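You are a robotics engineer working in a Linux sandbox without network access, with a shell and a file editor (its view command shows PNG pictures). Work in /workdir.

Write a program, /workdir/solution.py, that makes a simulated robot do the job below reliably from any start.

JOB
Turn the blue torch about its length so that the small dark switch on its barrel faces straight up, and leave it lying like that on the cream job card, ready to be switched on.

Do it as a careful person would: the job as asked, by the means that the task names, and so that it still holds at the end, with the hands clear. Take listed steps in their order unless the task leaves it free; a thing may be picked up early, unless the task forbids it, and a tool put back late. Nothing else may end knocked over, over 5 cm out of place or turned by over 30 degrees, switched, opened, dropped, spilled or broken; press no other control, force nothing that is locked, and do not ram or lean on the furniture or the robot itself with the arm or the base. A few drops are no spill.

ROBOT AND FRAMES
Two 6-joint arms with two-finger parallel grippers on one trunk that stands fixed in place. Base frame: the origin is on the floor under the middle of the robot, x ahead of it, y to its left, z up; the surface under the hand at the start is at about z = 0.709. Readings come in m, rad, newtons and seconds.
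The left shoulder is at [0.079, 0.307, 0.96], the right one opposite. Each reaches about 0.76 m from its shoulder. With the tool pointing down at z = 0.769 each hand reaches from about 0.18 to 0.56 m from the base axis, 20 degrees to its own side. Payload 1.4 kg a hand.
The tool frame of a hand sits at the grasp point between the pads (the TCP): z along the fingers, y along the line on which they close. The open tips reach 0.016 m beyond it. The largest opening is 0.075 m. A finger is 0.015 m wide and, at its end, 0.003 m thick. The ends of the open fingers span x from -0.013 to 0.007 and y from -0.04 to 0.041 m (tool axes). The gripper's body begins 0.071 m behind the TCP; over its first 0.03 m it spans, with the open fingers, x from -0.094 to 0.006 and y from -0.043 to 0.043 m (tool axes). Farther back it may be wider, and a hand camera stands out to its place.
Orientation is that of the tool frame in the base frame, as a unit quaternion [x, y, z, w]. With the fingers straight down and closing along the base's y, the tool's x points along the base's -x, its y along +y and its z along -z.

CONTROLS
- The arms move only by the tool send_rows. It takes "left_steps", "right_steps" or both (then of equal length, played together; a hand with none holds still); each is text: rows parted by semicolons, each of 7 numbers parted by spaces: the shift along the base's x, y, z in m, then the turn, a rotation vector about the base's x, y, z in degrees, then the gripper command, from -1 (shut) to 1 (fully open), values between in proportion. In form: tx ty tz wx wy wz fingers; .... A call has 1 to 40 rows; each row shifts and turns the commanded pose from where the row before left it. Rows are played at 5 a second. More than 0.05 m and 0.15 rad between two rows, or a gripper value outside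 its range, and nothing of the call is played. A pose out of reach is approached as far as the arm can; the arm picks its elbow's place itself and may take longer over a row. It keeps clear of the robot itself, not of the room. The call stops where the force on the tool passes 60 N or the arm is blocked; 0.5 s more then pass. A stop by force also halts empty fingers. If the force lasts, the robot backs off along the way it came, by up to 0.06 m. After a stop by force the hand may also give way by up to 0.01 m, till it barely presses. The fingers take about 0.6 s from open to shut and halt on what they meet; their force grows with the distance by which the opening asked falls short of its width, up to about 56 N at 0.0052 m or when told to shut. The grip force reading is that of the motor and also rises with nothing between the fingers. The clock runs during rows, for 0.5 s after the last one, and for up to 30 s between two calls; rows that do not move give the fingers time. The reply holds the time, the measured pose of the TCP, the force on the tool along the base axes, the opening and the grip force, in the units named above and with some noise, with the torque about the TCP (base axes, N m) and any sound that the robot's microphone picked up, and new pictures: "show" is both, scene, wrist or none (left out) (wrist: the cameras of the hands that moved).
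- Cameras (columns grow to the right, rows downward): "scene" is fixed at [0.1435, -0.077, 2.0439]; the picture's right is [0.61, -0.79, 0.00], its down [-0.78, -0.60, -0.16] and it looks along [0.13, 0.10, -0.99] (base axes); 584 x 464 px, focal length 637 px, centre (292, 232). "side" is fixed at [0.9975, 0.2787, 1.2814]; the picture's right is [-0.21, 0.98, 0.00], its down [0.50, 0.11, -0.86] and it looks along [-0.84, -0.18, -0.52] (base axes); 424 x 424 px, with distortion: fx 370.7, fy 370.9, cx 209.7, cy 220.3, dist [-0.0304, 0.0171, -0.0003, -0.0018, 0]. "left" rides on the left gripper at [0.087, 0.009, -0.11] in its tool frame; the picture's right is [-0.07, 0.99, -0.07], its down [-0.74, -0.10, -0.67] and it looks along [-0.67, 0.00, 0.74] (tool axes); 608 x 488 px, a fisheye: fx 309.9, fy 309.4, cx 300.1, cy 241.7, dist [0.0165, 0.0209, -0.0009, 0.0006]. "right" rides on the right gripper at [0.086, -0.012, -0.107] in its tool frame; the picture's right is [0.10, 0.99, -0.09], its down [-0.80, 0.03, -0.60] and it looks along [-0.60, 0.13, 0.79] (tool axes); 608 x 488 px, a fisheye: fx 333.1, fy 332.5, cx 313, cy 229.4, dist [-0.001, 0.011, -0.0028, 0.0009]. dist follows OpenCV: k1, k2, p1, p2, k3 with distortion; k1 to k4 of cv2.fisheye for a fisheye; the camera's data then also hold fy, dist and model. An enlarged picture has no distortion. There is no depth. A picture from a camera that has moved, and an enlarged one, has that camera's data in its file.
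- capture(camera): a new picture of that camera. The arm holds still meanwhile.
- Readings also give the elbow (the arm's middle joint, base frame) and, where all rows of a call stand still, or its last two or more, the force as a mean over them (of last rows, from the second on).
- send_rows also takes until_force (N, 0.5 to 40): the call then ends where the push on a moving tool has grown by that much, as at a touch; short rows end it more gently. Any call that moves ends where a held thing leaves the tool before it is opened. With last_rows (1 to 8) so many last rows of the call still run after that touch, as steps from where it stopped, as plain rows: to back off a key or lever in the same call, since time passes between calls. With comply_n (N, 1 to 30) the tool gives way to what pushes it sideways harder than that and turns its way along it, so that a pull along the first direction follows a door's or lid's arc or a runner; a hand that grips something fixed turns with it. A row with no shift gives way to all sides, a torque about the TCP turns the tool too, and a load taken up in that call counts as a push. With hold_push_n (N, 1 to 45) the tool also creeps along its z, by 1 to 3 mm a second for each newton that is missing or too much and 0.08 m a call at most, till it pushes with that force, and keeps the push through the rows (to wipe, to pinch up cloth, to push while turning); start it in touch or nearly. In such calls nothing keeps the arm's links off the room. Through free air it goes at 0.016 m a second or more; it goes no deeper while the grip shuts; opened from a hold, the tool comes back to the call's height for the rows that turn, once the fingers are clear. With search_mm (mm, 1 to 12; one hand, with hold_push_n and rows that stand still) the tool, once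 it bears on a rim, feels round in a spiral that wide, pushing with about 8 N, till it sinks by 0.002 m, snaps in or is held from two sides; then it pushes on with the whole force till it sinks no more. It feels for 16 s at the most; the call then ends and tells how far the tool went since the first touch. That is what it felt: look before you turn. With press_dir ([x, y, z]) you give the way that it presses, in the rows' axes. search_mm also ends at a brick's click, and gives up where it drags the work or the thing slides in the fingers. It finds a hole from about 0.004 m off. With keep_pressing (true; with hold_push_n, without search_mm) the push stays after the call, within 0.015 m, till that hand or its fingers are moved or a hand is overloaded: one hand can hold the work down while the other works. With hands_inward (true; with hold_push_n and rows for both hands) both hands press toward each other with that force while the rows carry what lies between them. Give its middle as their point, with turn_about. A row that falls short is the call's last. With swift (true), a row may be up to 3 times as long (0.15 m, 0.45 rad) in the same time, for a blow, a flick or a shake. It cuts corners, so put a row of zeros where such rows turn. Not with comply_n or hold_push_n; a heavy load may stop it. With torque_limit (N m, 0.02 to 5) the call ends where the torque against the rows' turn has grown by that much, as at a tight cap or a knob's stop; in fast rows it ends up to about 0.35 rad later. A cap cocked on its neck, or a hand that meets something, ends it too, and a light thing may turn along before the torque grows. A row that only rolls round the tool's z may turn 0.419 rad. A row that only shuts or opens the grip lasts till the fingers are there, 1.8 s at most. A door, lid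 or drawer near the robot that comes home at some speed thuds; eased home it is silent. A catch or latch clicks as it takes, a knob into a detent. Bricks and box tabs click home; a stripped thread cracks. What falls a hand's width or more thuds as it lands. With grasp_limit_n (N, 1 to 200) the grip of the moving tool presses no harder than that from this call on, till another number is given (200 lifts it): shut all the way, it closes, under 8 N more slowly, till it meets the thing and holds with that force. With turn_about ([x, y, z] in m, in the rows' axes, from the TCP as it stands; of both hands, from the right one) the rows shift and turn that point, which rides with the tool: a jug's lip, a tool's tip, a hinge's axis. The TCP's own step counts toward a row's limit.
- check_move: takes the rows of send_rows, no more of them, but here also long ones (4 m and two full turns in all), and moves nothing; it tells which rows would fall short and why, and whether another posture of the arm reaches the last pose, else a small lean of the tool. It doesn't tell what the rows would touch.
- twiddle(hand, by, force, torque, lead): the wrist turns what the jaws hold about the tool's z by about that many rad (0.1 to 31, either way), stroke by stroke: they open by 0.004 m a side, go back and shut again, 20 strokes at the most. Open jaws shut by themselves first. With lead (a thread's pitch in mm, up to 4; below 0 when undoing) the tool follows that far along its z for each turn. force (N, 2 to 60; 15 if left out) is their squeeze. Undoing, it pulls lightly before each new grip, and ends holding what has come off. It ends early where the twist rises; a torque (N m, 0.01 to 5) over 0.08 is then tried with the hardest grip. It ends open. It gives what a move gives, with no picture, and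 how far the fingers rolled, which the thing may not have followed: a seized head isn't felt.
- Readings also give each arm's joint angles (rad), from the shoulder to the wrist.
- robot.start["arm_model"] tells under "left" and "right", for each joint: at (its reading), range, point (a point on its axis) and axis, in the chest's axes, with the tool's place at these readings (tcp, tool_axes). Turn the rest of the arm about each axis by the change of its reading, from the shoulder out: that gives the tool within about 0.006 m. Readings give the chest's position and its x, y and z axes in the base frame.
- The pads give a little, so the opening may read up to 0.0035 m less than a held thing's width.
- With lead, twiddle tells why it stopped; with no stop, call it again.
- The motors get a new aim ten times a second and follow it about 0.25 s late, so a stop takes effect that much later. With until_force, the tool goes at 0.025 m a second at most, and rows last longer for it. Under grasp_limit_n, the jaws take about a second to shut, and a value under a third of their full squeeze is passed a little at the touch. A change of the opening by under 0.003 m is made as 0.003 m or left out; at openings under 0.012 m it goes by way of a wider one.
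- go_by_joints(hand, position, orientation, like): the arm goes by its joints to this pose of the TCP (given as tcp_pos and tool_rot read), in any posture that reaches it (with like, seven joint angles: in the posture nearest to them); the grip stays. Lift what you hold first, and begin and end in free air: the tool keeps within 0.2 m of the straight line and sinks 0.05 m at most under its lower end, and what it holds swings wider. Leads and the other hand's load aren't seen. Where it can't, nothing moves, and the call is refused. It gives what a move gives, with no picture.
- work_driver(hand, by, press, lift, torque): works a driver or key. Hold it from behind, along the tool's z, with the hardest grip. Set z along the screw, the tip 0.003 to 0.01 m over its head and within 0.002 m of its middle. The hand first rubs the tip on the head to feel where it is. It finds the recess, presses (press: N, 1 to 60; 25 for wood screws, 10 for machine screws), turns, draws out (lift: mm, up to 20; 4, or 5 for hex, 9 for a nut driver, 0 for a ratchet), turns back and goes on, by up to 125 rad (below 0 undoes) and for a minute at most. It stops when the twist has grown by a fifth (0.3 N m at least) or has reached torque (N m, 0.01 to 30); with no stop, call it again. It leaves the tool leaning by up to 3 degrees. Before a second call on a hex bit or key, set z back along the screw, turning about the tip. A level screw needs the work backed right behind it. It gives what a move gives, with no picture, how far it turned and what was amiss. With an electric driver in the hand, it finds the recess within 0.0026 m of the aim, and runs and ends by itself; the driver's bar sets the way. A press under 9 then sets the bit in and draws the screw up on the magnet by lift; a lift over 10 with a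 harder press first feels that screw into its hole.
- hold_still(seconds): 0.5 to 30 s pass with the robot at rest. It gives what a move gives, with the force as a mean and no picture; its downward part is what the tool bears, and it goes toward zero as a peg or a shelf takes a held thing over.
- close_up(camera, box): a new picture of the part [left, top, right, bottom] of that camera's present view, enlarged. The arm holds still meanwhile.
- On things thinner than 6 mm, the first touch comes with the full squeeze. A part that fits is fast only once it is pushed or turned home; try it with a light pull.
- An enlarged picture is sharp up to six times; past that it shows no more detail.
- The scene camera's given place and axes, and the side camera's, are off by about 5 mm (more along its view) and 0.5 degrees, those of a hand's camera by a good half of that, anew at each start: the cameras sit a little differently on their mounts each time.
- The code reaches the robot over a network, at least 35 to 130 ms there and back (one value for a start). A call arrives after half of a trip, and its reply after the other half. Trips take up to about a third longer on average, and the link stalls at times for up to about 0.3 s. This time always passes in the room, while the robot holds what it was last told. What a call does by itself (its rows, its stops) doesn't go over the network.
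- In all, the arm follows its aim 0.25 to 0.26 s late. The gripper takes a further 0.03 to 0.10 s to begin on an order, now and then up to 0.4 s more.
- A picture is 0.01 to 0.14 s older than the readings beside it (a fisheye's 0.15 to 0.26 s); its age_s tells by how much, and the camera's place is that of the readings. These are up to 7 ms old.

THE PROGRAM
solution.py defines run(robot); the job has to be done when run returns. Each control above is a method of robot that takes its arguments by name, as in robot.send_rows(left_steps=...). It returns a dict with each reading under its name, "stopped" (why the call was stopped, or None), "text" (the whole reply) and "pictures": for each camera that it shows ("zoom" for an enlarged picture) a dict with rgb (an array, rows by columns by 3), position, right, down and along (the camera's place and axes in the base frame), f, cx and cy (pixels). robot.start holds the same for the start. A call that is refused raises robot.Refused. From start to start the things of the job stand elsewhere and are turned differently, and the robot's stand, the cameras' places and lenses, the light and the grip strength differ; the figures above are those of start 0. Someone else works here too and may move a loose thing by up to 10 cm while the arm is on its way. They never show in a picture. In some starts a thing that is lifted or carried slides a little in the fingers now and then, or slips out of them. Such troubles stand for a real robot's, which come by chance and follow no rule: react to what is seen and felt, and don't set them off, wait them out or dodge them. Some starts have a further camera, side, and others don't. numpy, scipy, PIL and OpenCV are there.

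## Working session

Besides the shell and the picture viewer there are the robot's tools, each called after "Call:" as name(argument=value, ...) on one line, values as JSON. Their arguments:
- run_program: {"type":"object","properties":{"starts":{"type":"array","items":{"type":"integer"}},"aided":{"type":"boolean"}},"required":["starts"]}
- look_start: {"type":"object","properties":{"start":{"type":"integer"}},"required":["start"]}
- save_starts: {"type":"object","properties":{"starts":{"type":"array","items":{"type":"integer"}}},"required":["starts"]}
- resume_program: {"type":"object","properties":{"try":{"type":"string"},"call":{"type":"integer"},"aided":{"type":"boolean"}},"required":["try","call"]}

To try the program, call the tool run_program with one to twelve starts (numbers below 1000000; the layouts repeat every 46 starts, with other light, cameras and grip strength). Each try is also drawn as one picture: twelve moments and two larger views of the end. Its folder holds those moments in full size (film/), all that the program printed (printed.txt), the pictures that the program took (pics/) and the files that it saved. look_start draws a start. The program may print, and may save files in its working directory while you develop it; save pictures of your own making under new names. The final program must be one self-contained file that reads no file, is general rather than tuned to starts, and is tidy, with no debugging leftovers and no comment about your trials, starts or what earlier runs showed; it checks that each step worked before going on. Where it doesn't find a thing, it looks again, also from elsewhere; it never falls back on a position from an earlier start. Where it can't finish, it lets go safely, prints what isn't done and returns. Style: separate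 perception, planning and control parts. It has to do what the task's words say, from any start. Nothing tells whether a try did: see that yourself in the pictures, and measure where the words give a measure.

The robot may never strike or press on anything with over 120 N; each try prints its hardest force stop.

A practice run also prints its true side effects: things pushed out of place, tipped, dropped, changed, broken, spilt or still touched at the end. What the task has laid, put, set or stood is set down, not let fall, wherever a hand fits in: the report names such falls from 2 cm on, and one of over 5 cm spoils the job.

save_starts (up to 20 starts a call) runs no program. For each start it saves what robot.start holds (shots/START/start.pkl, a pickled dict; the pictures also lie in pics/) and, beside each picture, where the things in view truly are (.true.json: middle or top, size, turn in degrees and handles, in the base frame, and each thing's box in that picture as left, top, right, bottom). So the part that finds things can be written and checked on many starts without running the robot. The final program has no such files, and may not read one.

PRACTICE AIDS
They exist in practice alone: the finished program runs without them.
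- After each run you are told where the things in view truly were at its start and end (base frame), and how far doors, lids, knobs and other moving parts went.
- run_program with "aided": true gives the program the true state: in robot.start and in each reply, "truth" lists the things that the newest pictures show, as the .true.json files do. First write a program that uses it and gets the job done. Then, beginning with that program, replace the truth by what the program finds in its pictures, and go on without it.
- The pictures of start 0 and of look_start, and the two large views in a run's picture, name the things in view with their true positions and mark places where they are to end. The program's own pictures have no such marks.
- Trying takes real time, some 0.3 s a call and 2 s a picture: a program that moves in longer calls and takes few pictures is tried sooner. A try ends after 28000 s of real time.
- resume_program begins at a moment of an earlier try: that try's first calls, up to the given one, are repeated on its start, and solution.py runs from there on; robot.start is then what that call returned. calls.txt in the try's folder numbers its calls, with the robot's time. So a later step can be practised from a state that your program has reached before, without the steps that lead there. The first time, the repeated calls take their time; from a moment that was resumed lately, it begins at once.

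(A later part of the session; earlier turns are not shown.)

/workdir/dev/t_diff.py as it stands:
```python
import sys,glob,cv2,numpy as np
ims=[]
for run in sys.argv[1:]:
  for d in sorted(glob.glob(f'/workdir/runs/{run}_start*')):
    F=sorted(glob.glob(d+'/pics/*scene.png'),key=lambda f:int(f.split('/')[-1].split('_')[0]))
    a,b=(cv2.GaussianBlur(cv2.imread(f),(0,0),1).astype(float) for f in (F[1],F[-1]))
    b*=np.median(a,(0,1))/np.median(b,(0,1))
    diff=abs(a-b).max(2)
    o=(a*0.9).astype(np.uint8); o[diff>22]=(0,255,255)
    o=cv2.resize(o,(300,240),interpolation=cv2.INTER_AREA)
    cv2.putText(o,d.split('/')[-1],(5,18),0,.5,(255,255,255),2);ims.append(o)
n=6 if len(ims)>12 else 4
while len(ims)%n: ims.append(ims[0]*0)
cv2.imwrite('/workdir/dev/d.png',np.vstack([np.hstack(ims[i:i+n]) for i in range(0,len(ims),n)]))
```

Call:
run_program(starts=[854384,147188,343841,152000,198922,655196,978739,391942,480596,974340,586882,608586])

```text
start 854384: the program ran to its end; ended at 1039 s after 814 calls; force stops 0; side effects: none; picture: runs/054_start854384/film.png
truly, at the start (base frame, m): torch middle [0.412, 0.085, 0.789], turned 178.0 degrees; job card middle [0.492, -0.067, 0.767], turned 122.0 degrees; shaft blank middle [0.603, -0.291, 0.943], turned 177.0 degrees; shaft blank middle [0.616, -0.277, 0.95], turned 175.0 degrees; driving dog middle [0.464, -0.391, 0.773], turned -153.0 degrees; dog thumb screw middle [0.499, -0.373, 0.773], turned to 0.0 degrees (shut 0.0, open 810.0); steel shaft stand middle [0.517, 0.507, 0.787], turned 169.0 degrees; shaft blank middle [0.62, -0.313, 0.943], turned -12.0 degrees; shaft blank middle [0.628, -0.323, 0.95], turned -8.0 degrees; shaft blank middle [0.632, -0.319, 0.958], turned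 -4.0 degrees; shaft blank middle [0.622, -0.346, 0.943], turned -12.0 degrees; shaft blank middle [0.64, -0.308, 0.955], turned -2.0 degrees; shaft blank middle [0.661, -0.275, 0.957], turned -179.0 degrees; shaft blank middle [0.681, -0.23, 0.943], turned 85.0 degrees; shaft blank middle [0.714, -0.25, 0.949], turned 86.0 degrees; red parts bin middle [0.587, 0.384, 0.796], turned -146.0 degrees
truly, at the end (base frame, m): torch middle [0.499, -0.059, 0.789], turned 163.0 degrees; job card middle [0.526, -0.051, 0.767], turned 118.0 degrees; driving dog middle [0.464, -0.391, 0.773], turned -153.0 degrees; dog thumb screw middle [0.499, -0.373, 0.773], turned to 0.0 degrees (shut 0.0, open 810.0); steel shaft stand middle [0.517, 0.507, 0.787], turned 169.0 degrees; shaft blank middle [0.603, -0.291, 0.943], turned 177.0 degrees; shaft blank middle [0.48, -0.56, 0.771], turned -177.0 degrees; shaft blank middle [0.622, -0.346, 0.943], turned -12.0 degrees; shaft blank middle [0.62, -0.313, 0.943], turned -12.0 degrees; dark green tray middle [0.434, 0.156, 0.783], turned 179.0 degrees; shaft blank middle [0.616, -0.277, 0.95], turned 175.0 degrees; shaft blank middle [0.628, -0.323, 0.95], turned -8.0 degrees; shaft blank middle [0.632, -0.319, 0.958], turned -4.0 degrees; shaft blank middle [0.413, 0.112, 0.776], turned 83.0 degrees; shaft blank middle [0.64, -0.308, 0.955], turned -2.0 degrees; red parts bin middle [0.587, 0.384, 0.796], turned -146.0 degrees
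truly, parts that move: dog thumb screw turns from 0 (shut) to 810 (open) degrees: 0 at the start, 0 to 0 on the way, 0 at the end; yellow gauge case lid turns from 0 (shut) to 110 (open) degrees: -0 at the start, -0 to -0 on the way, -0 at the end; dog screw stem slides from -1 (shut) to 3 (open) mm: -0 at the start, -0 to -0 on the way, -0 at the end
Setback: the right arm stopped: stopped in row 4 (right hand): the held thing left the tool; the commanded pose is now the measured one.
Setback: the right arm stopped: stopped in row 4 (right hand): the held thing left the tool; the commanded pose is now the measured one.
The torch lies on the card with its switch straight up.

start 147188: the program ran to its end; ended at 185 s after 118 calls; force stops 0; side effects: none; picture: runs/054_start147188/film.png
truly, at the start (base frame, m): torch middle [0.36, 0.033, 0.761], turned 174.0 degrees; job card middle [0.328, -0.12, 0.711], turned -99.0 degrees; dark green tray middle [0.389, 0.129, 0.725], turned 174.0 degrees; shaft blank middle [0.365, 0.081, 0.719], turned -96.0 degrees; shaft blank middle [0.582, -0.267, 0.888], turned 170.0 degrees; red parts bin middle [0.518, 0.295, 0.736], turned 177.0 degrees; shaft blank middle [0.608, -0.23, 0.875], turned 75.0 degrees; shaft blank middle [0.583, -0.338, 0.881], turned -25.0 degrees; dog thumb screw middle [0.39, -0.363, 0.717], turned to 0.0 degrees (shut 0.0, open 810.0); driving dog middle [0.357, -0.377, 0.717], turned -157.0 degrees; shaft blank middle [0.616, -0.314, 0.876], turned -23.0 degrees; shaft blank middle [0.61, -0.345, 0.875], turned -26.0 degrees; shaft blank middle [0.621, -0.341, 0.881], turned -28.0 degrees; shaft blank middle [0.611, -0.363, 0.875], turned -24.0 degrees; steel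 shaft stand middle [0.466, 0.409, 0.731], turned -137.0 degrees; shaft blank middle [0.632, -0.368, 0.875], turned -22.0 degrees
truly, at the end (base frame, m): torch middle [0.307, -0.114, 0.735], turned -141.0 degrees; job card middle [0.331, -0.121, 0.711], turned -99.0 degrees; driving dog middle [0.357, -0.377, 0.717], turned -157.0 degrees; dog thumb screw middle [0.39, -0.363, 0.717], turned to 0.0 degrees (shut 0.0, open 810.0); shaft blank middle [0.538, -0.295, 0.875], turned -22.0 degrees; shaft blank middle [0.544, -0.305, 0.881], turned -19.0 degrees; shaft blank middle [0.548, -0.303, 0.889], turned -14.0 degrees; shaft blank middle [0.557, -0.294, 0.886], turned -12.0 degrees; shaft blank middle [0.566, -0.307, 0.881], turned -16.0 degrees; shaft blank middle [0.366, -0.528, 0.715], turned 178.0 degrees; shaft blank middle [0.583, -0.338, 0.881], turned -25.0 degrees; steel shaft stand middle [0.466, 0.409, 0.731], turned -137.0 degrees; shaft blank middle [0.582, -0.267, 0.888], turned 170.0 degrees; shaft blank middle [0.61, -0.345, 0.875], turned -26.0 degrees; shaft blank middle [0.611, -0.363, 0.875], turned -24.0 degrees; shaft blank middle [0.621, -0.341, 0.881], turned -28.0 degrees
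truly, parts that move: dog thumb screw turns from 0 (shut) to 810 (open) degrees: 0 at the start, 0 to 0 on the way, 0 at the end; yellow gauge case lid turns from 0 (shut) to 110 (open) degrees: -0 at the start, -0 to -0 on the way, -0 at the end; dog screw stem slides from 0 (shut) to 3 (open) mm: -0 at the start, -0 to -0 on the way, -0 at the end
The torch lies on the card with its switch straight up.

start 343841: the program ran to its end; ended at 310 s after 202 calls; force stops 0; side effects: none; picture: runs/054_start343841/film.png
truly, at the start (base frame, m): torch middle [0.424, 0.144, 0.785], turned 172.0 degrees; job card middle [0.398, -0.147, 0.759], turned -30.0 degrees; shaft blank middle [0.606, -0.192, 0.937], turned 177.0 degrees; shaft blank middle [0.619, -0.178, 0.944], turned 175.0 degrees; steel shaft stand middle [0.523, 0.616, 0.779], turned 135.0 degrees; dark green tray middle [0.447, 0.231, 0.774], turned 172.0 degrees; shaft blank middle [0.624, -0.214, 0.937], turned -12.0 degrees; red parts bin middle [0.573, 0.465, 0.785], turned -163.0 degrees; shaft blank middle [0.419, 0.18, 0.767], turned -98.0 degrees; driving dog middle [0.5, -0.3, 0.765], turned -158.0 degrees; shaft blank middle [0.632, -0.224, 0.944], turned -8.0 degrees; shaft blank middle [0.636, -0.221, 0.952], turned -4.0 degrees; shaft blank middle [0.644, -0.209, 0.949], turned -2.0 degrees; dog thumb screw middle [0.536, -0.285, 0.765], turned to 0.0 degrees (shut 0.0, open 810.0); shaft blank middle [0.641, -0.252, 0.945], turned -10.0 degrees; shaft blank middle [0.665, -0.176, 0.951], turned -179.0 degrees
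truly, at the end (base frame, m): torch middle [0.387, -0.172, 0.782], turned -168.0 degrees; job card middle [0.404, -0.149, 0.759], turned -32.0 degrees; shaft blank middle [0.482, -0.464, 0.763], turned -177.0 degrees; dark green tray middle [0.447, 0.231, 0.774], turned 172.0 degrees; shaft blank middle [0.419, 0.18, 0.768], turned -98.0 degrees; driving dog middle [0.5, -0.3, 0.765], turned -158.0 degrees; feed handwheel middle [0.175, -0.703, 0.861], turned to 0.0 degrees (shut -720.0, open 720.0); dog thumb screw middle [0.536, -0.285, 0.765], turned to 0.0 degrees (shut 0.0, open 810.0); infeed lever middle [0.32, -0.769, 0.973], turned to 0.0 degrees (shut 0.0, open 50.0); red parts bin middle [0.573, 0.465, 0.785], turned -163.0 degrees; shaft blank middle [0.635, -0.268, 0.937], turned -14.0 degrees; feed rate knob middle [0.24, -0.782, 0.969], turned to 0.0 degrees (shut 0.0, open 180.0); shaft blank middle [0.606, -0.192, 0.937], turned 177.0 degrees; shaft blank middle [0.624, -0.214, 0.937], turned -12.0 degrees; shaft blank middle [0.641, -0.252, 0.945], turned -10.0 degrees; shaft blank middle [0.632, -0.224, 0.944], turned -8.0 degrees
truly, parts that move: dog thumb screw turns from 0 (shut) to 810 (open) degrees: 0 at the start, 0 to 0 on the way, 0 at the end; feed handwheel turns from -720 (shut) to 720 (open) degrees: 0 at the start, 0 to 0 on the way, 0 at the end; feed rate knob turns from 0 (shut) to 180 (open) degrees: 0 at the start, 0 to 0 on the way, 0 at the end; dog screw stem slides from -1 (shut) to 3 (open) mm: -0 at the start, -0 to -0 on the way, -0 at the end; yellow gauge case lid turns from 0 (shut) to 110 (open) degrees: -0 at the start, -0 to -0 on the way, -0 at the end; infeed lever turns from 0 (shut) to 50 (open) degrees: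 0 at the start, 0 to 0 on the way, 0 at the end
The torch lies on the card with its switch straight up.

start 152000: the program ran to its end; ended at 279 s after 143 calls; force stops 0; side effects: none; picture: runs/054_start152000/film.png
truly, at the start (base frame, m): torch middle [0.367, 0.035, 0.769], turned -178.0 degrees; job card middle [0.249, -0.136, 0.718], turned 28.0 degrees; shaft blank middle [0.364, 0.084, 0.726], turned -88.0 degrees; dark green tray middle [0.381, 0.136, 0.732], turned -178.0 degrees; shaft blank middle [0.541, -0.266, 0.884], turned 178.0 degrees; shaft blank middle [0.553, -0.252, 0.891], turned 176.0 degrees; shaft blank middle [0.557, -0.287, 0.884], turned -11.0 degrees; shaft blank middle [0.569, -0.292, 0.898], turned -3.0 degrees; shaft blank middle [0.565, -0.295, 0.891], turned -8.0 degrees; shaft blank middle [0.576, -0.282, 0.895], turned -1.0 degrees; shaft blank middle [0.595, -0.25, 0.897], turned -179.0 degrees; shaft blank middle [0.587, -0.293, 0.891], turned -5.0 degrees; shaft blank middle [0.574, -0.321, 0.891], turned -9.0 degrees; shaft blank middle [0.588, -0.308, 0.884], turned -15.0 degrees; shaft blank middle [0.601, -0.284, 0.888], turned -11.0 degrees; shaft blank middle [0.614, -0.208, 0.884], turned 86.0 degrees
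truly, at the end (base frame, m): torch middle [0.266, -0.148, 0.741], turned -108.0 degrees; job card middle [0.247, -0.13, 0.718], turned 29.0 degrees; shaft blank middle [0.541, -0.266, 0.884], turned 178.0 degrees; driving dog middle [0.432, -0.362, 0.724], turned 151.0 degrees; shaft blank middle [0.557, -0.287, 0.884], turned -11.0 degrees; shaft blank middle [0.565, -0.295, 0.891], turned -8.0 degrees; shaft blank middle [0.569, -0.292, 0.898], turned -3.0 degrees; shaft blank middle [0.574, -0.321, 0.891], turned -9.0 degrees; shaft blank middle [0.553, -0.252, 0.891], turned 176.0 degrees; dog thumb screw middle [0.464, -0.38, 0.724], turned to 0.0 degrees (shut 0.0, open 810.0); shaft blank middle [0.576, -0.282, 0.895], turned -1.0 degrees; shaft blank middle [0.427, -0.52, 0.722], turned -177.0 degrees; shaft blank middle [0.588, -0.308, 0.884], turned -15.0 degrees; shaft blank middle [0.587, -0.293, 0.891], turned -5.0 degrees; shaft blank middle [0.605, -0.304, 0.89], turned -6.0 degrees; shaft blank middle [0.601, -0.284, 0.888], turned -11.0 degrees
truly, parts that move: dog thumb screw turns from 0 (shut) to 810 (open) degrees: 0 at the start, 0 to 0 on the way, 0 at the end; dog screw stem slides from 0 (shut) to 3 (open) mm: -0 at the start, -0 to -0 on the way, -0 at the end; yellow gauge case lid turns from 0 (shut) to 110 (open) degrees: -0 at the start, -0 to -0 on the way, -0 at the end
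The torch lies on the card with its switch straight up.

start 198922: the program ran to its end; ended at 379 s after 258 calls; force stops 0; side effects: none; picture: runs/054_start198922/film.png
truly, at the start (base frame, m): torch middle [0.355, 0.147, 0.733], turned 180.0 degrees; job card middle [0.292, -0.126, 0.708], turned 163.0 degrees; shaft blank middle [0.541, -0.125, 0.877], turned 172.0 degrees; shaft blank middle [0.553, -0.165, 0.885], turned -7.0 degrees; shaft blank middle [0.556, -0.194, 0.878], turned -13.0 degrees; shaft blank middle [0.561, -0.155, 0.881], turned -5.0 degrees; shaft blank middle [0.571, -0.167, 0.877], turned -9.0 degrees; shaft blank middle [0.585, -0.159, 0.874], turned -15.0 degrees; shaft blank middle [0.582, -0.126, 0.883], turned 177.0 degrees; shaft blank middle [0.588, -0.179, 0.877], turned -10.0 degrees; driving dog middle [0.393, -0.288, 0.714], turned 127.0 degrees; shaft blank middle [0.592, -0.196, 0.877], turned -18.0 degrees; shaft blank middle [0.589, -0.215, 0.871], turned -20.0 degrees; shaft blank middle [0.602, -0.203, 0.871], turned -18.0 degrees; dog thumb screw middle [0.415, -0.317, 0.714], turned to 0.0 degrees (shut 0.0, open 810.0); shaft blank middle [0.619, -0.199, 0.871], turned -18.0 degrees
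truly, at the end (base frame, m): torch middle [0.298, -0.101, 0.731], turned 30.0 degrees; job card middle [0.29, -0.122, 0.709], turned 163.0 degrees; driving dog middle [0.393, -0.288, 0.714], turned 127.0 degrees; dark green tray middle [0.364, 0.228, 0.722], turned 180.0 degrees; shaft blank middle [0.438, -0.435, 0.712], turned -171.0 degrees; shaft blank middle [0.345, 0.177, 0.716], turned -90.0 degrees; shaft blank middle [0.55, -0.208, 0.871], turned -17.0 degrees; shaft blank middle [0.543, -0.189, 0.871], turned -15.0 degrees; shaft blank middle [0.556, -0.194, 0.878], turned -13.0 degrees; infeed lever middle [0.323, -0.729, 0.904], turned to 0.0 degrees (shut 0.0, open 50.0); feed handwheel middle [0.184, -0.685, 0.801], turned to 0.0 degrees (shut -720.0, open 720.0); shaft blank middle [0.549, -0.168, 0.877], turned -12.0 degrees; shaft blank middle [0.542, -0.159, 0.871], turned -15.0 degrees; shaft blank middle [0.553, -0.165, 0.885], turned -7.0 degrees; feed rate knob middle [0.251, -0.749, 0.9], turned to 0.0 degrees (shut 0.0, open 180.0); shaft blank middle [0.589, -0.215, 0.871], turned -20.0 degrees
truly, parts that move: dog thumb screw turns from 0 (shut) to 810 (open) degrees: 0 at the start, 0 to 0 on the way, 0 at the end; infeed lever turns from 0 (shut) to 50 (open) degrees: 0 at the start, 0 to 0 on the way, 0 at the end; feed handwheel turns from -720 (shut) to 720 (open) degrees: 0 at the start, 0 to 0 on the way, 0 at the end; feed rate knob turns from 0 (shut) to 180 (open) degrees: 0 at the start, 0 to 0 on the way, 0 at the end; second dwell knob turns from 0 (shut) to 180 (open) degrees: 0 at the start, 0 to 0 on the way, 0 at the end; dog screw stem slides from 0 (shut) to 3 (open) mm: -0 at the start, -0 to -0 on the way, -0 at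 the end; yellow gauge case lid turns from 0 (shut) to 110 (open) degrees: -0 at the start, -0 to -0 on the way, -0 at the end
The torch lies on the card with its switch straight up.

start 655196: the program ran to its end; ended at 202 s after 118 calls; force stops 0; side effects: none; picture: runs/054_start655196/film.png
truly, at the start (base frame, m): torch middle [0.355, 0.147, 0.733], turned 180.0 degrees; job card middle [0.292, -0.126, 0.708], turned 163.0 degrees; shaft blank middle [0.571, -0.167, 0.877], turned -9.0 degrees; shaft blank middle [0.582, -0.126, 0.883], turned 177.0 degrees; shaft blank middle [0.345, 0.177, 0.716], turned -90.0 degrees; shaft blank middle [0.585, -0.159, 0.874], turned -15.0 degrees; shaft blank middle [0.588, -0.179, 0.877], turned -10.0 degrees; shaft blank middle [0.595, -0.174, 0.871], turned -22.0 degrees; dark green tray middle [0.364, 0.228, 0.722], turned 180.0 degrees; shaft blank middle [0.592, -0.196, 0.877], turned -18.0 degrees; driving dog middle [0.393, -0.288, 0.714], turned 127.0 degrees; shaft blank middle [0.602, -0.203, 0.871], turned -18.0 degrees; shaft blank middle [0.621, -0.167, 0.872], turned -16.0 degrees; shaft blank middle [0.619, -0.199, 0.871], turned -18.0 degrees; dog thumb screw middle [0.415, -0.317, 0.714], turned to 0.0 degrees (shut 0.0, open 810.0); shaft blank middle [0.629, -0.194, 0.877], turned -21.0 degrees
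truly, at the end (base frame, m): torch middle [0.297, -0.103, 0.731], turned 120.0 degrees; job card middle [0.292, -0.13, 0.708], turned 160.0 degrees; driving dog middle [0.393, -0.288, 0.714], turned 127.0 degrees; steel shaft stand middle [0.371, 0.53, 0.726], turned 168.0 degrees; dog thumb screw middle [0.415, -0.317, 0.714], turned to 0.0 degrees (shut 0.0, open 810.0); dark green tray middle [0.364, 0.227, 0.722], turned 180.0 degrees; shaft blank middle [0.438, -0.435, 0.712], turned -171.0 degrees; shaft blank middle [0.345, 0.177, 0.716], turned -90.0 degrees; shaft blank middle [0.543, -0.189, 0.871], turned -15.0 degrees; infeed lever middle [0.323, -0.729, 0.904], turned to 0.0 degrees (shut 0.0, open 50.0); shaft blank middle [0.556, -0.194, 0.878], turned -13.0 degrees; feed handwheel middle [0.184, -0.685, 0.801], turned to 0.0 degrees (shut -720.0, open 720.0); shaft blank middle [0.549, -0.168, 0.877], turned -12.0 degrees; shaft blank middle [0.542, -0.159, 0.871], turned -15.0 degrees; shaft blank middle [0.553, -0.165, 0.885], turned -7.0 degrees; feed rate knob middle [0.251, -0.749, 0.9], turned to 0.0 degrees (shut 0.0, open 180.0)
truly, parts that move: dog thumb screw turns from 0 (shut) to 810 (open) degrees: 0 at the start, 0 to 0 on the way, 0 at the end; dog screw stem slides from 0 (shut) to 3 (open) mm: -0 at the start, -0 to -0 on the way, -0 at the end; yellow gauge case lid turns from 0 (shut) to 110 (open) degrees: -0 at the start, -0 to -0 on the way, -0 at the end; infeed lever turns from 0 (shut) to 50 (open) degrees: 0 at the start, 0 to 0 on the way, 0 at the end; feed handwheel turns from -720 (shut) to 720 (open) degrees: 0 at the start, 0 to 0 on the way, 0 at the end; feed rate knob turns from 0 (shut) to 180 (open) degrees: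 0 at the start, 0 to 0 on the way, 0 at the end
The torch lies on the card with its switch straight up.

start 978739: the program ran to its end; ended at 686 s after 511 calls; force stops 0; side effects: none; picture: runs/054_start978739/film.png
truly, at the start (base frame, m): torch middle [0.35, -0.015, 0.722], turned 169.0 degrees; job card middle [0.32, -0.137, 0.699], turned 32.0 degrees; shaft blank middle [0.563, -0.303, 0.873], turned 178.0 degrees; shaft blank middle [0.566, -0.336, 0.864], turned -14.0 degrees; shaft blank middle [0.569, -0.357, 0.866], turned -9.0 degrees; shaft blank middle [0.576, -0.351, 0.861], turned -21.0 degrees; shaft blank middle [0.574, -0.373, 0.867], turned -17.0 degrees; shaft blank middle [0.583, -0.263, 0.861], turned 83.0 degrees; shaft blank middle [0.603, -0.344, 0.862], turned -15.0 degrees; shaft blank middle [0.601, -0.375, 0.861], turned -17.0 degrees; shaft blank middle [0.611, -0.37, 0.867], turned -20.0 degrees; shaft blank middle [0.612, -0.283, 0.866], turned 84.0 degrees; driving dog middle [0.386, -0.432, 0.704], turned 140.0 degrees; shaft blank middle [0.352, 0.022, 0.706], turned -101.0 degrees; shaft blank middle [0.604, -0.393, 0.861], turned -16.0 degrees; shaft blank middle [0.616, -0.276, 0.861], turned 84.0 degrees
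truly, at the end (base frame, m): torch middle [0.325, -0.152, 0.72], turned -103.0 degrees; job card middle [0.316, -0.129, 0.699], turned 31.0 degrees; shaft blank middle [0.521, -0.303, 0.867], turned 173.0 degrees; shaft blank middle [0.542, -0.333, 0.871], turned -4.0 degrees; driving dog middle [0.386, -0.432, 0.704], turned 140.0 degrees; shaft blank middle [0.569, -0.357, 0.866], turned -9.0 degrees; shaft blank middle [0.563, -0.303, 0.873], turned 178.0 degrees; shaft blank middle [0.574, -0.373, 0.867], turned -17.0 degrees; shaft blank middle [0.385, -0.558, 0.703], turned -180.0 degrees; steel shaft stand middle [0.488, 0.429, 0.717], turned 131.0 degrees; shaft blank middle [0.601, -0.375, 0.861], turned -17.0 degrees; shaft blank middle [0.603, -0.344, 0.862], turned -15.0 degrees; shaft blank middle [0.604, -0.393, 0.861], turned -16.0 degrees; shaft blank middle [0.611, -0.37, 0.867], turned -20.0 degrees; shaft blank middle [0.583, -0.263, 0.861], turned 83.0 degrees; shaft blank middle [0.625, -0.395, 0.861], turned -14.0 degrees
truly, parts that move: dog thumb screw turns from 0 (shut) to 810 (open) degrees: 0 at the start, 0 to 0 on the way, 0 at the end; yellow gauge case lid turns from 0 (shut) to 110 (open) degrees: -0 at the start, -0 to -0 on the way, -0 at the end; dog screw stem slides from 0 (shut) to 3 (open) mm: -0 at the start, -0 to -0 on the way, -0 at the end
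Setback: the right arm stopped: stopped in row 5 (right hand): the held thing left the tool; the commanded pose is now the measured one.
Setback: the right arm stopped: stopped in row 4 (right hand): the held thing left the tool; the commanded pose is now the measured one.
The torch lies on the card with its switch straight up.

start 391942: the program ran to its end; ended at 194 s after 120 calls; force stops 0; side effects: none; picture: runs/054_start391942/film.png
truly, at the start (base frame, m): torch middle [0.589, 0.081, 0.735], turned -175.0 degrees; job card middle [0.571, -0.085, 0.709], turned -22.0 degrees; shaft blank middle [0.577, 0.112, 0.717], turned -85.0 degrees; driving dog middle [0.631, -0.312, 0.714], turned -158.0 degrees; shaft blank middle [0.746, -0.205, 0.876], turned 179.0 degrees; dark green tray middle [0.591, 0.165, 0.724], turned -175.0 degrees; shaft blank middle [0.758, -0.192, 0.882], turned 177.0 degrees; shaft blank middle [0.763, -0.226, 0.876], turned -10.0 degrees; shaft blank middle [0.774, -0.231, 0.89], turned -2.0 degrees; shaft blank middle [0.782, -0.221, 0.887], turned 0.0 degrees; shaft blank middle [0.78, -0.26, 0.883], turned -8.0 degrees; shaft blank middle [0.793, -0.231, 0.882], turned -4.0 degrees; shaft blank middle [0.8, -0.189, 0.889], turned -178.0 degrees; shaft blank middle [0.794, -0.247, 0.876], turned -14.0 degrees
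truly, at the end (base frame, m): torch middle [0.565, -0.103, 0.732], turned -159.0 degrees; job card middle [0.573, -0.079, 0.709], turned -22.0 degrees; feed handwheel middle [0.354, -0.695, 0.804], turned to 0.0 degrees (shut -720.0, open 720.0); spark-out knob middle [0.258, -0.773, 0.91], turned to 0.0 degrees (shut 0.0, open 180.0); feed rate knob middle [0.416, -0.767, 0.905], turned to 0.0 degrees (shut 0.0, open 180.0)
truly, parts that move: feed handwheel turns from -720 (shut) to 720 (open) degrees: 0 at the start, 0 to 0 on the way, 0 at the end; dog thumb screw turns from 0 (shut) to 810 (open) degrees: 0 at the start, 0 to 0 on the way, 0 at the end; dog screw stem slides from 0 (shut) to 3 (open) mm: 0 at the start, 0 to 0 on the way, 0 at the end; yellow gauge case lid turns from 0 (shut) to 110 (open) degrees: -0 at the start, -0 to -0 on the way, -0 at the end; spark-out knob turns from 0 (shut) to 180 (open) degrees: 0 at the start, 0 to 0 on the way, 0 at the end; feed rate knob turns from 0 (shut) to 180 (open) degrees: 0 at the start, 0 to 0 on the way, 0 at the end
The torch lies on the card with its switch straight up.

start 480596: the program ran to its end; ended at 220 s after 140 calls; force stops 0; side effects: none; picture: runs/054_start480596/film.png
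truly, at the start (base frame, m): torch middle [0.36, 0.033, 0.761], turned 174.0 degrees; job card middle [0.328, -0.12, 0.711], turned -99.0 degrees; shaft blank middle [0.365, 0.081, 0.719], turned -96.0 degrees; dark green tray middle [0.389, 0.129, 0.725], turned 174.0 degrees; dog thumb screw middle [0.39, -0.363, 0.717], turned to 0.0 degrees (shut 0.0, open 810.0); driving dog middle [0.357, -0.377, 0.717], turned -157.0 degrees; shaft blank middle [0.621, -0.341, 0.881], turned -28.0 degrees; red parts bin middle [0.518, 0.295, 0.736], turned 177.0 degrees; ground shaft middle [0.637, -0.378, 0.837], turned 168.0 degrees; ground shaft middle [0.632, -0.401, 0.837], turned 168.0 degrees; yellow hole plate middle [0.671, -0.351, 0.793], turned 168.0 degrees; ground shaft middle [0.628, -0.423, 0.837], turned 168.0 degrees; ground shaft middle [0.665, -0.361, 0.837], turned 168.0 degrees; ground shaft middle [0.661, -0.383, 0.837], turned 168.0 degrees; ground shaft middle [0.623, -0.445, 0.837], turned 168.0 degrees; yellow gauge case lid middle [0.644, -0.039, 0.739], turned to -0.0 degrees (shut 0.0, open 110.0)
truly, at the end (base frame, m): torch middle [0.307, -0.113, 0.735], turned -142.0 degrees; job card middle [0.332, -0.118, 0.711], turned -101.0 degrees; driving dog middle [0.357, -0.377, 0.717], turned -157.0 degrees; dog thumb screw middle [0.39, -0.363, 0.717], turned to 0.0 degrees (shut 0.0, open 810.0); shaft blank middle [0.366, -0.528, 0.715], turned 178.0 degrees; steel shaft stand middle [0.466, 0.409, 0.731], turned -137.0 degrees; shaft blank middle [0.61, -0.345, 0.875], turned -26.0 degrees; shaft blank middle [0.611, -0.363, 0.875], turned -24.0 degrees; shaft blank middle [0.621, -0.341, 0.881], turned -28.0 degrees; red parts bin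 middle [0.518, 0.295, 0.736], turned 177.0 degrees; shaft blank middle [0.632, -0.368, 0.875], turned -22.0 degrees; dark green tray middle [0.389, 0.129, 0.725], turned 174.0 degrees; ground shaft middle [0.623, -0.445, 0.837], turned 168.0 degrees; ground shaft middle [0.628, -0.423, 0.837], turned 168.0 degrees; ground shaft middle [0.632, -0.401, 0.837], turned 168.0 degrees; ground shaft middle [0.637, -0.378, 0.837], turned 168.0 degrees
truly, parts that move: dog thumb screw turns from 0 (shut) to 810 (open) degrees: 0 at the start, 0 to 0 on the way, 0 at the end; yellow gauge case lid turns from 0 (shut) to 110 (open) degrees: -0 at the start, -0 to -0 on the way, -0 at the end; dog screw stem slides from 0 (shut) to 3 (open) mm: 0 at the start, 0 to 0 on the way, 0 at the end
Setback: the right arm stopped: stopped in row 4 (right hand): the held thing left the tool; the commanded pose is now the measured one.
The torch lies on the card with its switch straight up.

start 974340: the program ran to its end; ended at 292 s after 177 calls; force stops 0; side effects: none; picture: runs/054_start974340/film.png
truly, at the start (base frame, m): torch middle [0.727, 0.108, 0.813], turned 178.0 degrees; job card middle [0.583, -0.094, 0.787], turned 67.0 degrees
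truly, at the end (base frame, m): torch middle [0.601, -0.111, 0.814], turned 22.0 degrees; job card middle [0.581, -0.094, 0.787], turned 66.0 degrees; feed handwheel middle [0.429, -0.747, 0.892], turned to 0.0 degrees (shut -720.0, open 720.0)
truly, parts that move: feed handwheel turns from -720 (shut) to 720 (open) degrees: 0 at the start, 0 to 0 on the way, 0 at the end; dog thumb screw turns from 0 (shut) to 810 (open) degrees: 0 at the start, 0 to 0 on the way, 0 at the end; dog screw stem slides from -1 (shut) to 3 (open) mm: -0 at the start, -0 to -0 on the way, -0 at the end
The torch lies on the card with its switch straight up.

start 586882: the program ran to its end; ended at 343 s after 235 calls; force stops 0; side effects: none; picture: runs/054_start586882/film.png
truly, at the start (base frame, m): torch middle [0.727, 0.108, 0.813], turned 178.0 degrees; job card middle [0.583, -0.094, 0.787], turned 67.0 degrees
truly, at the end (base frame, m): torch middle [0.562, -0.078, 0.814], turned -156.0 degrees; job card middle [0.584, -0.095, 0.788], turned 66.0 degrees; feed handwheel middle [0.429, -0.747, 0.892], turned to 0.0 degrees (shut -720.0, open 720.0); spark-out knob middle [0.316, -0.822, 1.008], turned to 0.0 degrees (shut 0.0, open 180.0)
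truly, parts that move: feed handwheel turns from -720 (shut) to 720 (open) degrees: 0 at the start, 0 to 0 on the way, 0 at the end; dog thumb screw turns from 0 (shut) to 810 (open) degrees: 0 at the start, 0 to 0 on the way, 0 at the end; spark-out knob turns from 0 (shut) to 180 (open) degrees: 0 at the start, 0 to 0 on the way, 0 at the end; yellow gauge case lid turns from 0 (shut) to 110 (open) degrees: -0 at the start, -0 to -0 on the way, -0 at the end; dog screw stem slides from -1 (shut) to 3 (open) mm: 0 at the start, 0 to 0 on the way, 0 at the end
The torch lies on the card with its switch straight up.

start 608586: the program ran to its end; ended at 578 s after 415 calls; force stops 0; side effects: none; picture: runs/054_start608586/film.png
truly, at the start (base frame, m): torch middle [0.507, 0.105, 0.816], turned 178.0 degrees; job card middle [0.406, -0.06, 0.788], turned 89.0 degrees; shaft blank middle [0.498, 0.143, 0.796], turned -92.0 degrees; dark green tray middle [0.522, 0.199, 0.802], turned 178.0 degrees; shaft blank middle [0.679, -0.26, 0.973], turned -175.0 degrees; shaft blank middle [0.69, -0.243, 0.98], turned -178.0 degrees; driving dog middle [0.54, -0.422, 0.794], turned -146.0 degrees; shaft blank middle [0.699, -0.281, 0.973], turned -4.0 degrees; dog thumb screw middle [0.573, -0.399, 0.794], turned to 0.0 degrees (shut 0.0, open 810.0)
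truly, at the end (base frame, m): torch middle [0.427, -0.048, 0.813], turned -46.0 degrees; job card middle [0.4, -0.057, 0.788], turned 88.0 degrees; driving dog middle [0.54, -0.422, 0.794], turned -146.0 degrees; dog thumb screw middle [0.573, -0.399, 0.794], turned to 0.0 degrees (shut 0.0, open 810.0); dark green tray middle [0.522, 0.199, 0.802], turned 178.0 degrees; shaft blank middle [0.498, 0.143, 0.796], turned -92.0 degrees; shaft blank middle [0.588, -0.553, 0.792], turned -172.0 degrees; shaft blank middle [0.679, -0.26, 0.973], turned -175.0 degrees; red parts bin middle [0.651, 0.446, 0.815], turned -173.0 degrees
truly, parts that move: dog thumb screw turns from 0 (shut) to 810 (open) degrees: 0 at the start, 0 to 0 on the way, 0 at the end; yellow gauge case lid turns from 0 (shut) to 110 (open) degrees: -0 at the start, -0 to -0 on the way, -0 at the end
The torch lies on the card with its switch straight up.
```

```bash
cd /workdir/dev && python - <<'E'
s=open('t_end41.py').read().split('\n')
s[2]="END={854384:([0.499,-0.059,0.789],0),147188:([0.307,-0.114,0.735],0),343841:([0.387,-0.172,0.782],0),152000:([0.266,-0.148,0.741],0),198922:([0.298,-0.101,0.731],0),655196:([0.297,-0.103,0.731],0),978739:([0.325,-0.152,0.72],0),391942:([0.565,-0.103,0.732],0),480596:([0.307,-0.113,0.735],0),974340:([0.601,-0.111,0.814],0),586882:([0.562,-0.078,0.814],0),608586:([0.427,-0.048,0.813],0)}"
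open('t_end54.py','w').write('\n'.join(s).replace('041_','054_'))
E
python t_end54.py; cp d.png end54.png; python t_diff.py 054; cp d.png diff54.png; md5sum ../solution.py solution_054.py; grep -nE "open\(|pickle|truth|start [0-9]|TODO|debug" ../solution.py; grep -n "print(" ../solution.py; head -22 ../solution.py; python - <<'E'
import ast,re
src=open('/workdir/solution.py').read();t=ast.parse(src)
names={n.name for n in ast.walk(t) if isinstance(n,(ast.FunctionDef,ast.ClassDef))}|{x.id for n in t.body if isinstance(n,ast.Assign) for g in n.targets for x in ast.walk(g) if isinstance(x,ast.Name)}
print('unused',[n for n in names if len(re.findall(r'\b'+n+r'\b',src))<2])
E
```

```text
854384 866_scene.png roll -1.9 L 0.159
147188 143_scene.png roll 5.7 L 0.161
343841 236_scene.png roll -0.2 L 0.162
152000 171_scene.png roll -2.4 L 0.163
198922 296_scene.png roll -4.0 L 0.158
655196 143_scene.png roll 0.6 L 0.155
978739 557_scene.png roll -0.3 L 0.148
391942 145_scene.png roll -1.8 L 0.162
480596 167_scene.png roll 4.0 L 0.163
974340 208_scene.png roll 0.3 L 0.187
586882 271_scene.png roll 4.0 L 0.187
608586 460_scene.png roll -2.6 L 0.182
bdc2a1afda285eb1366fd058e2061fae  ../solution.py
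bdc2a1afda285eb1366fd058e2061fae  solution_054.py
1000:    def lies_open(self, torch, card):
1025:        if self.lies_open(torch, card):
1539:        roomy = hand.planner.lies_open(self.torch, self.card)
1680:                print(f"Setback: {setback}.")
1694:    print(f"Not done: {problem}." if problem else "The torch lies on the card with its switch straight up.")
"""Lay the blue torch on the cream job card with its switch facing straight up.

Perception finds the torch, its switch, the card and the obstacles, and calibrates the hands against them.
Planning chooses grasps and placements that roll the switch toward the top. Control moves the soft arms.
The job looks, picks the torch up and puts it down again until the switch is seen to stay on top.
"""

from collections import Counter
from contextlib import suppress
from dataclasses import dataclass, replace

import cv2
import numpy as np
from scipy import ndimage
from scipy.optimize import least_squares
from scipy.spatial.transform import Rotation

# ======================================================================
# Geometry. Poses are 4 x 4 matrices; most functions take stacks of them.
# ======================================================================

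DEG = np.pi / 180
unused ['run']
```

View /workdir/dev/end54.png

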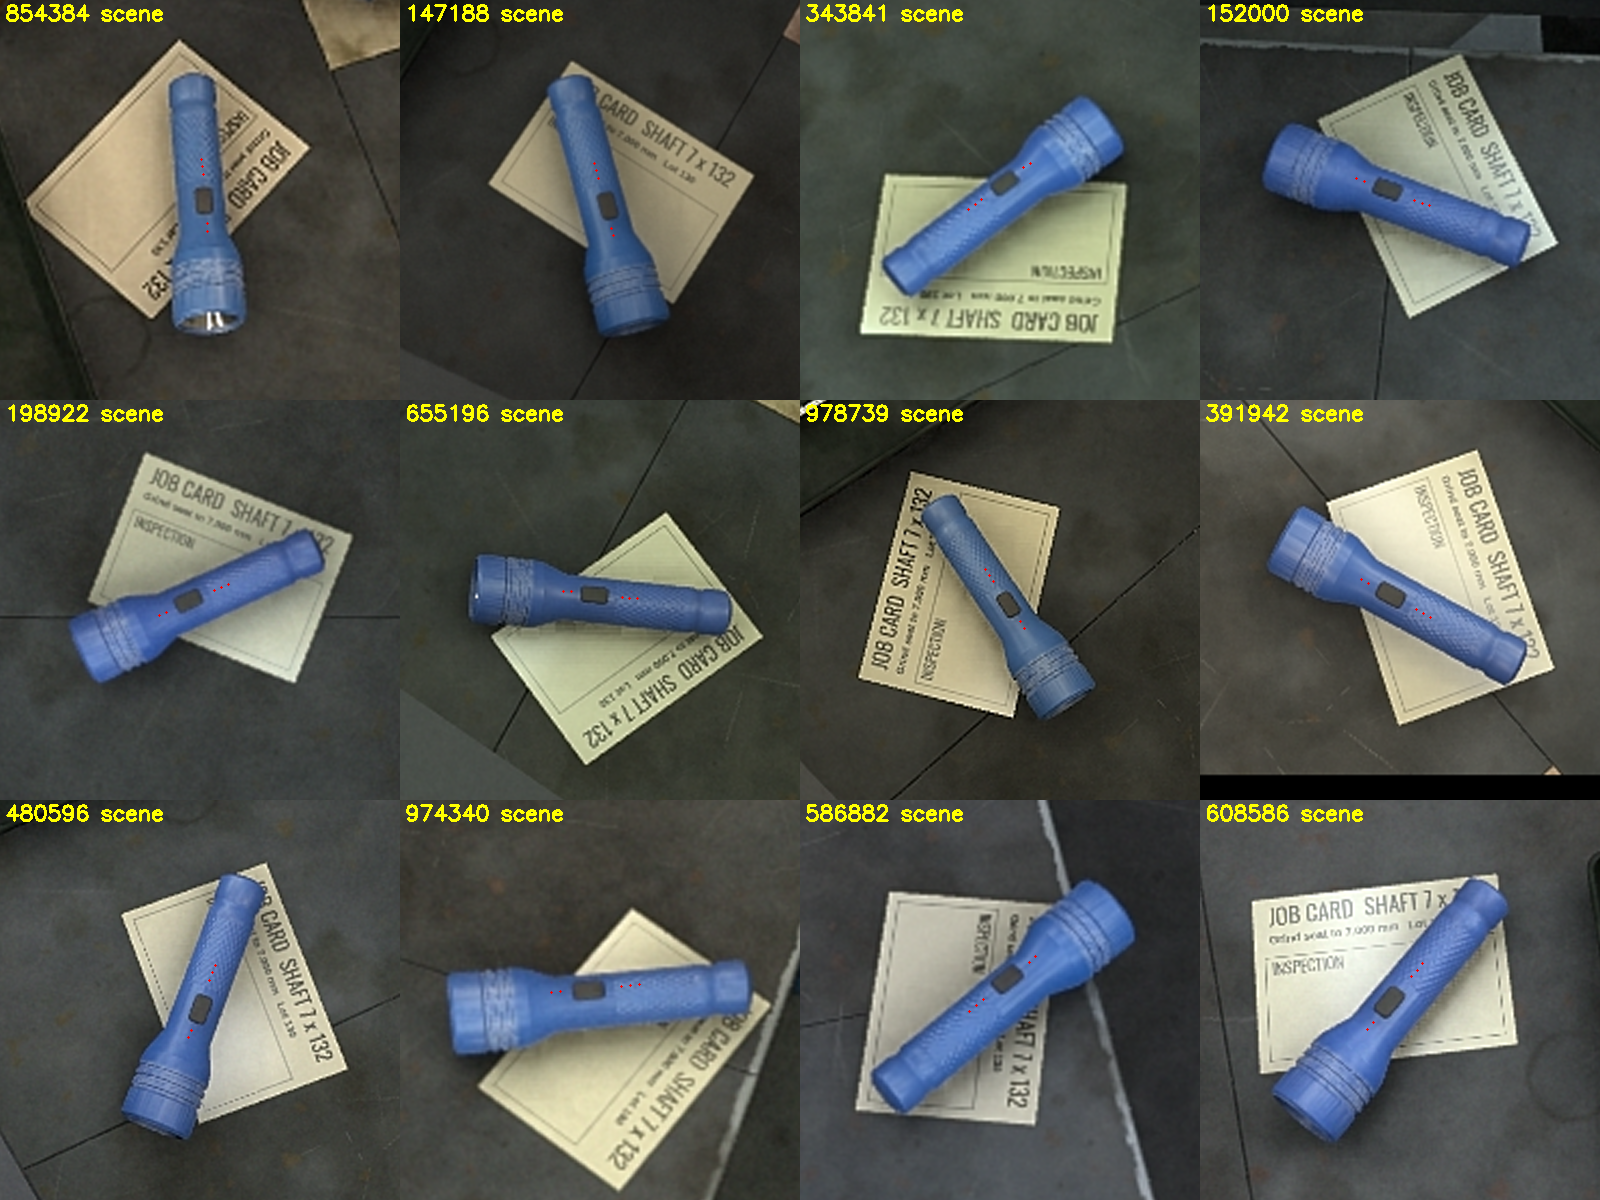

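View /workdir/dev/diff54.png

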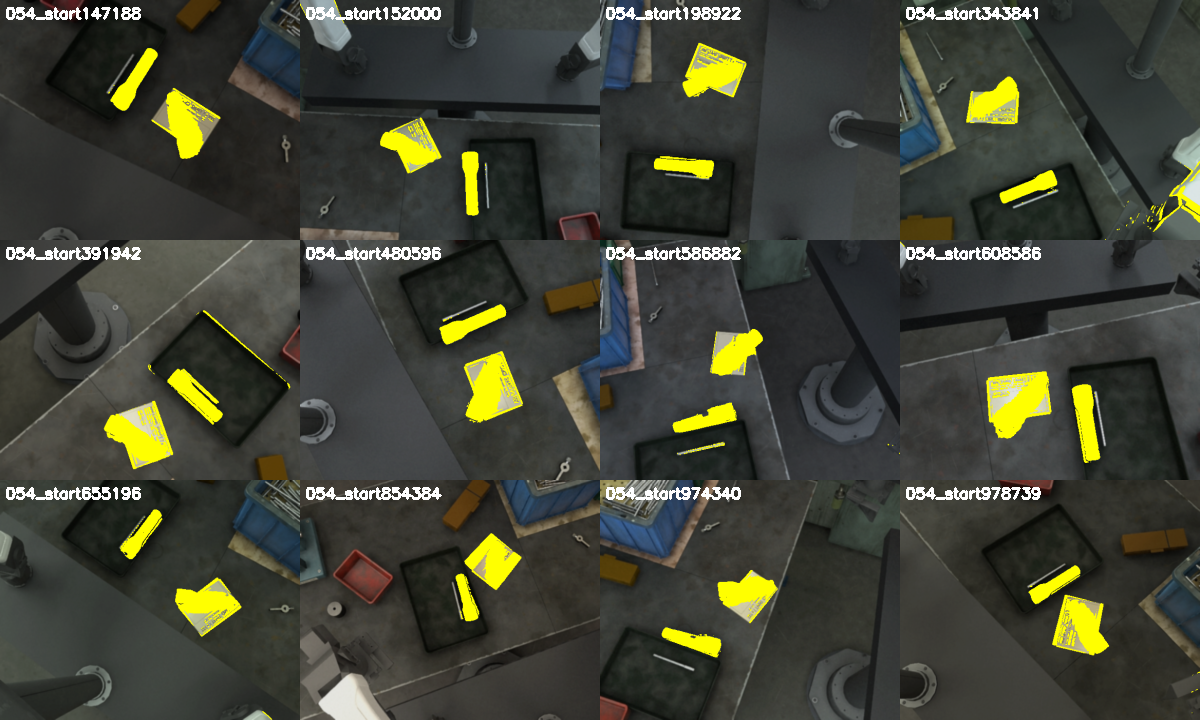

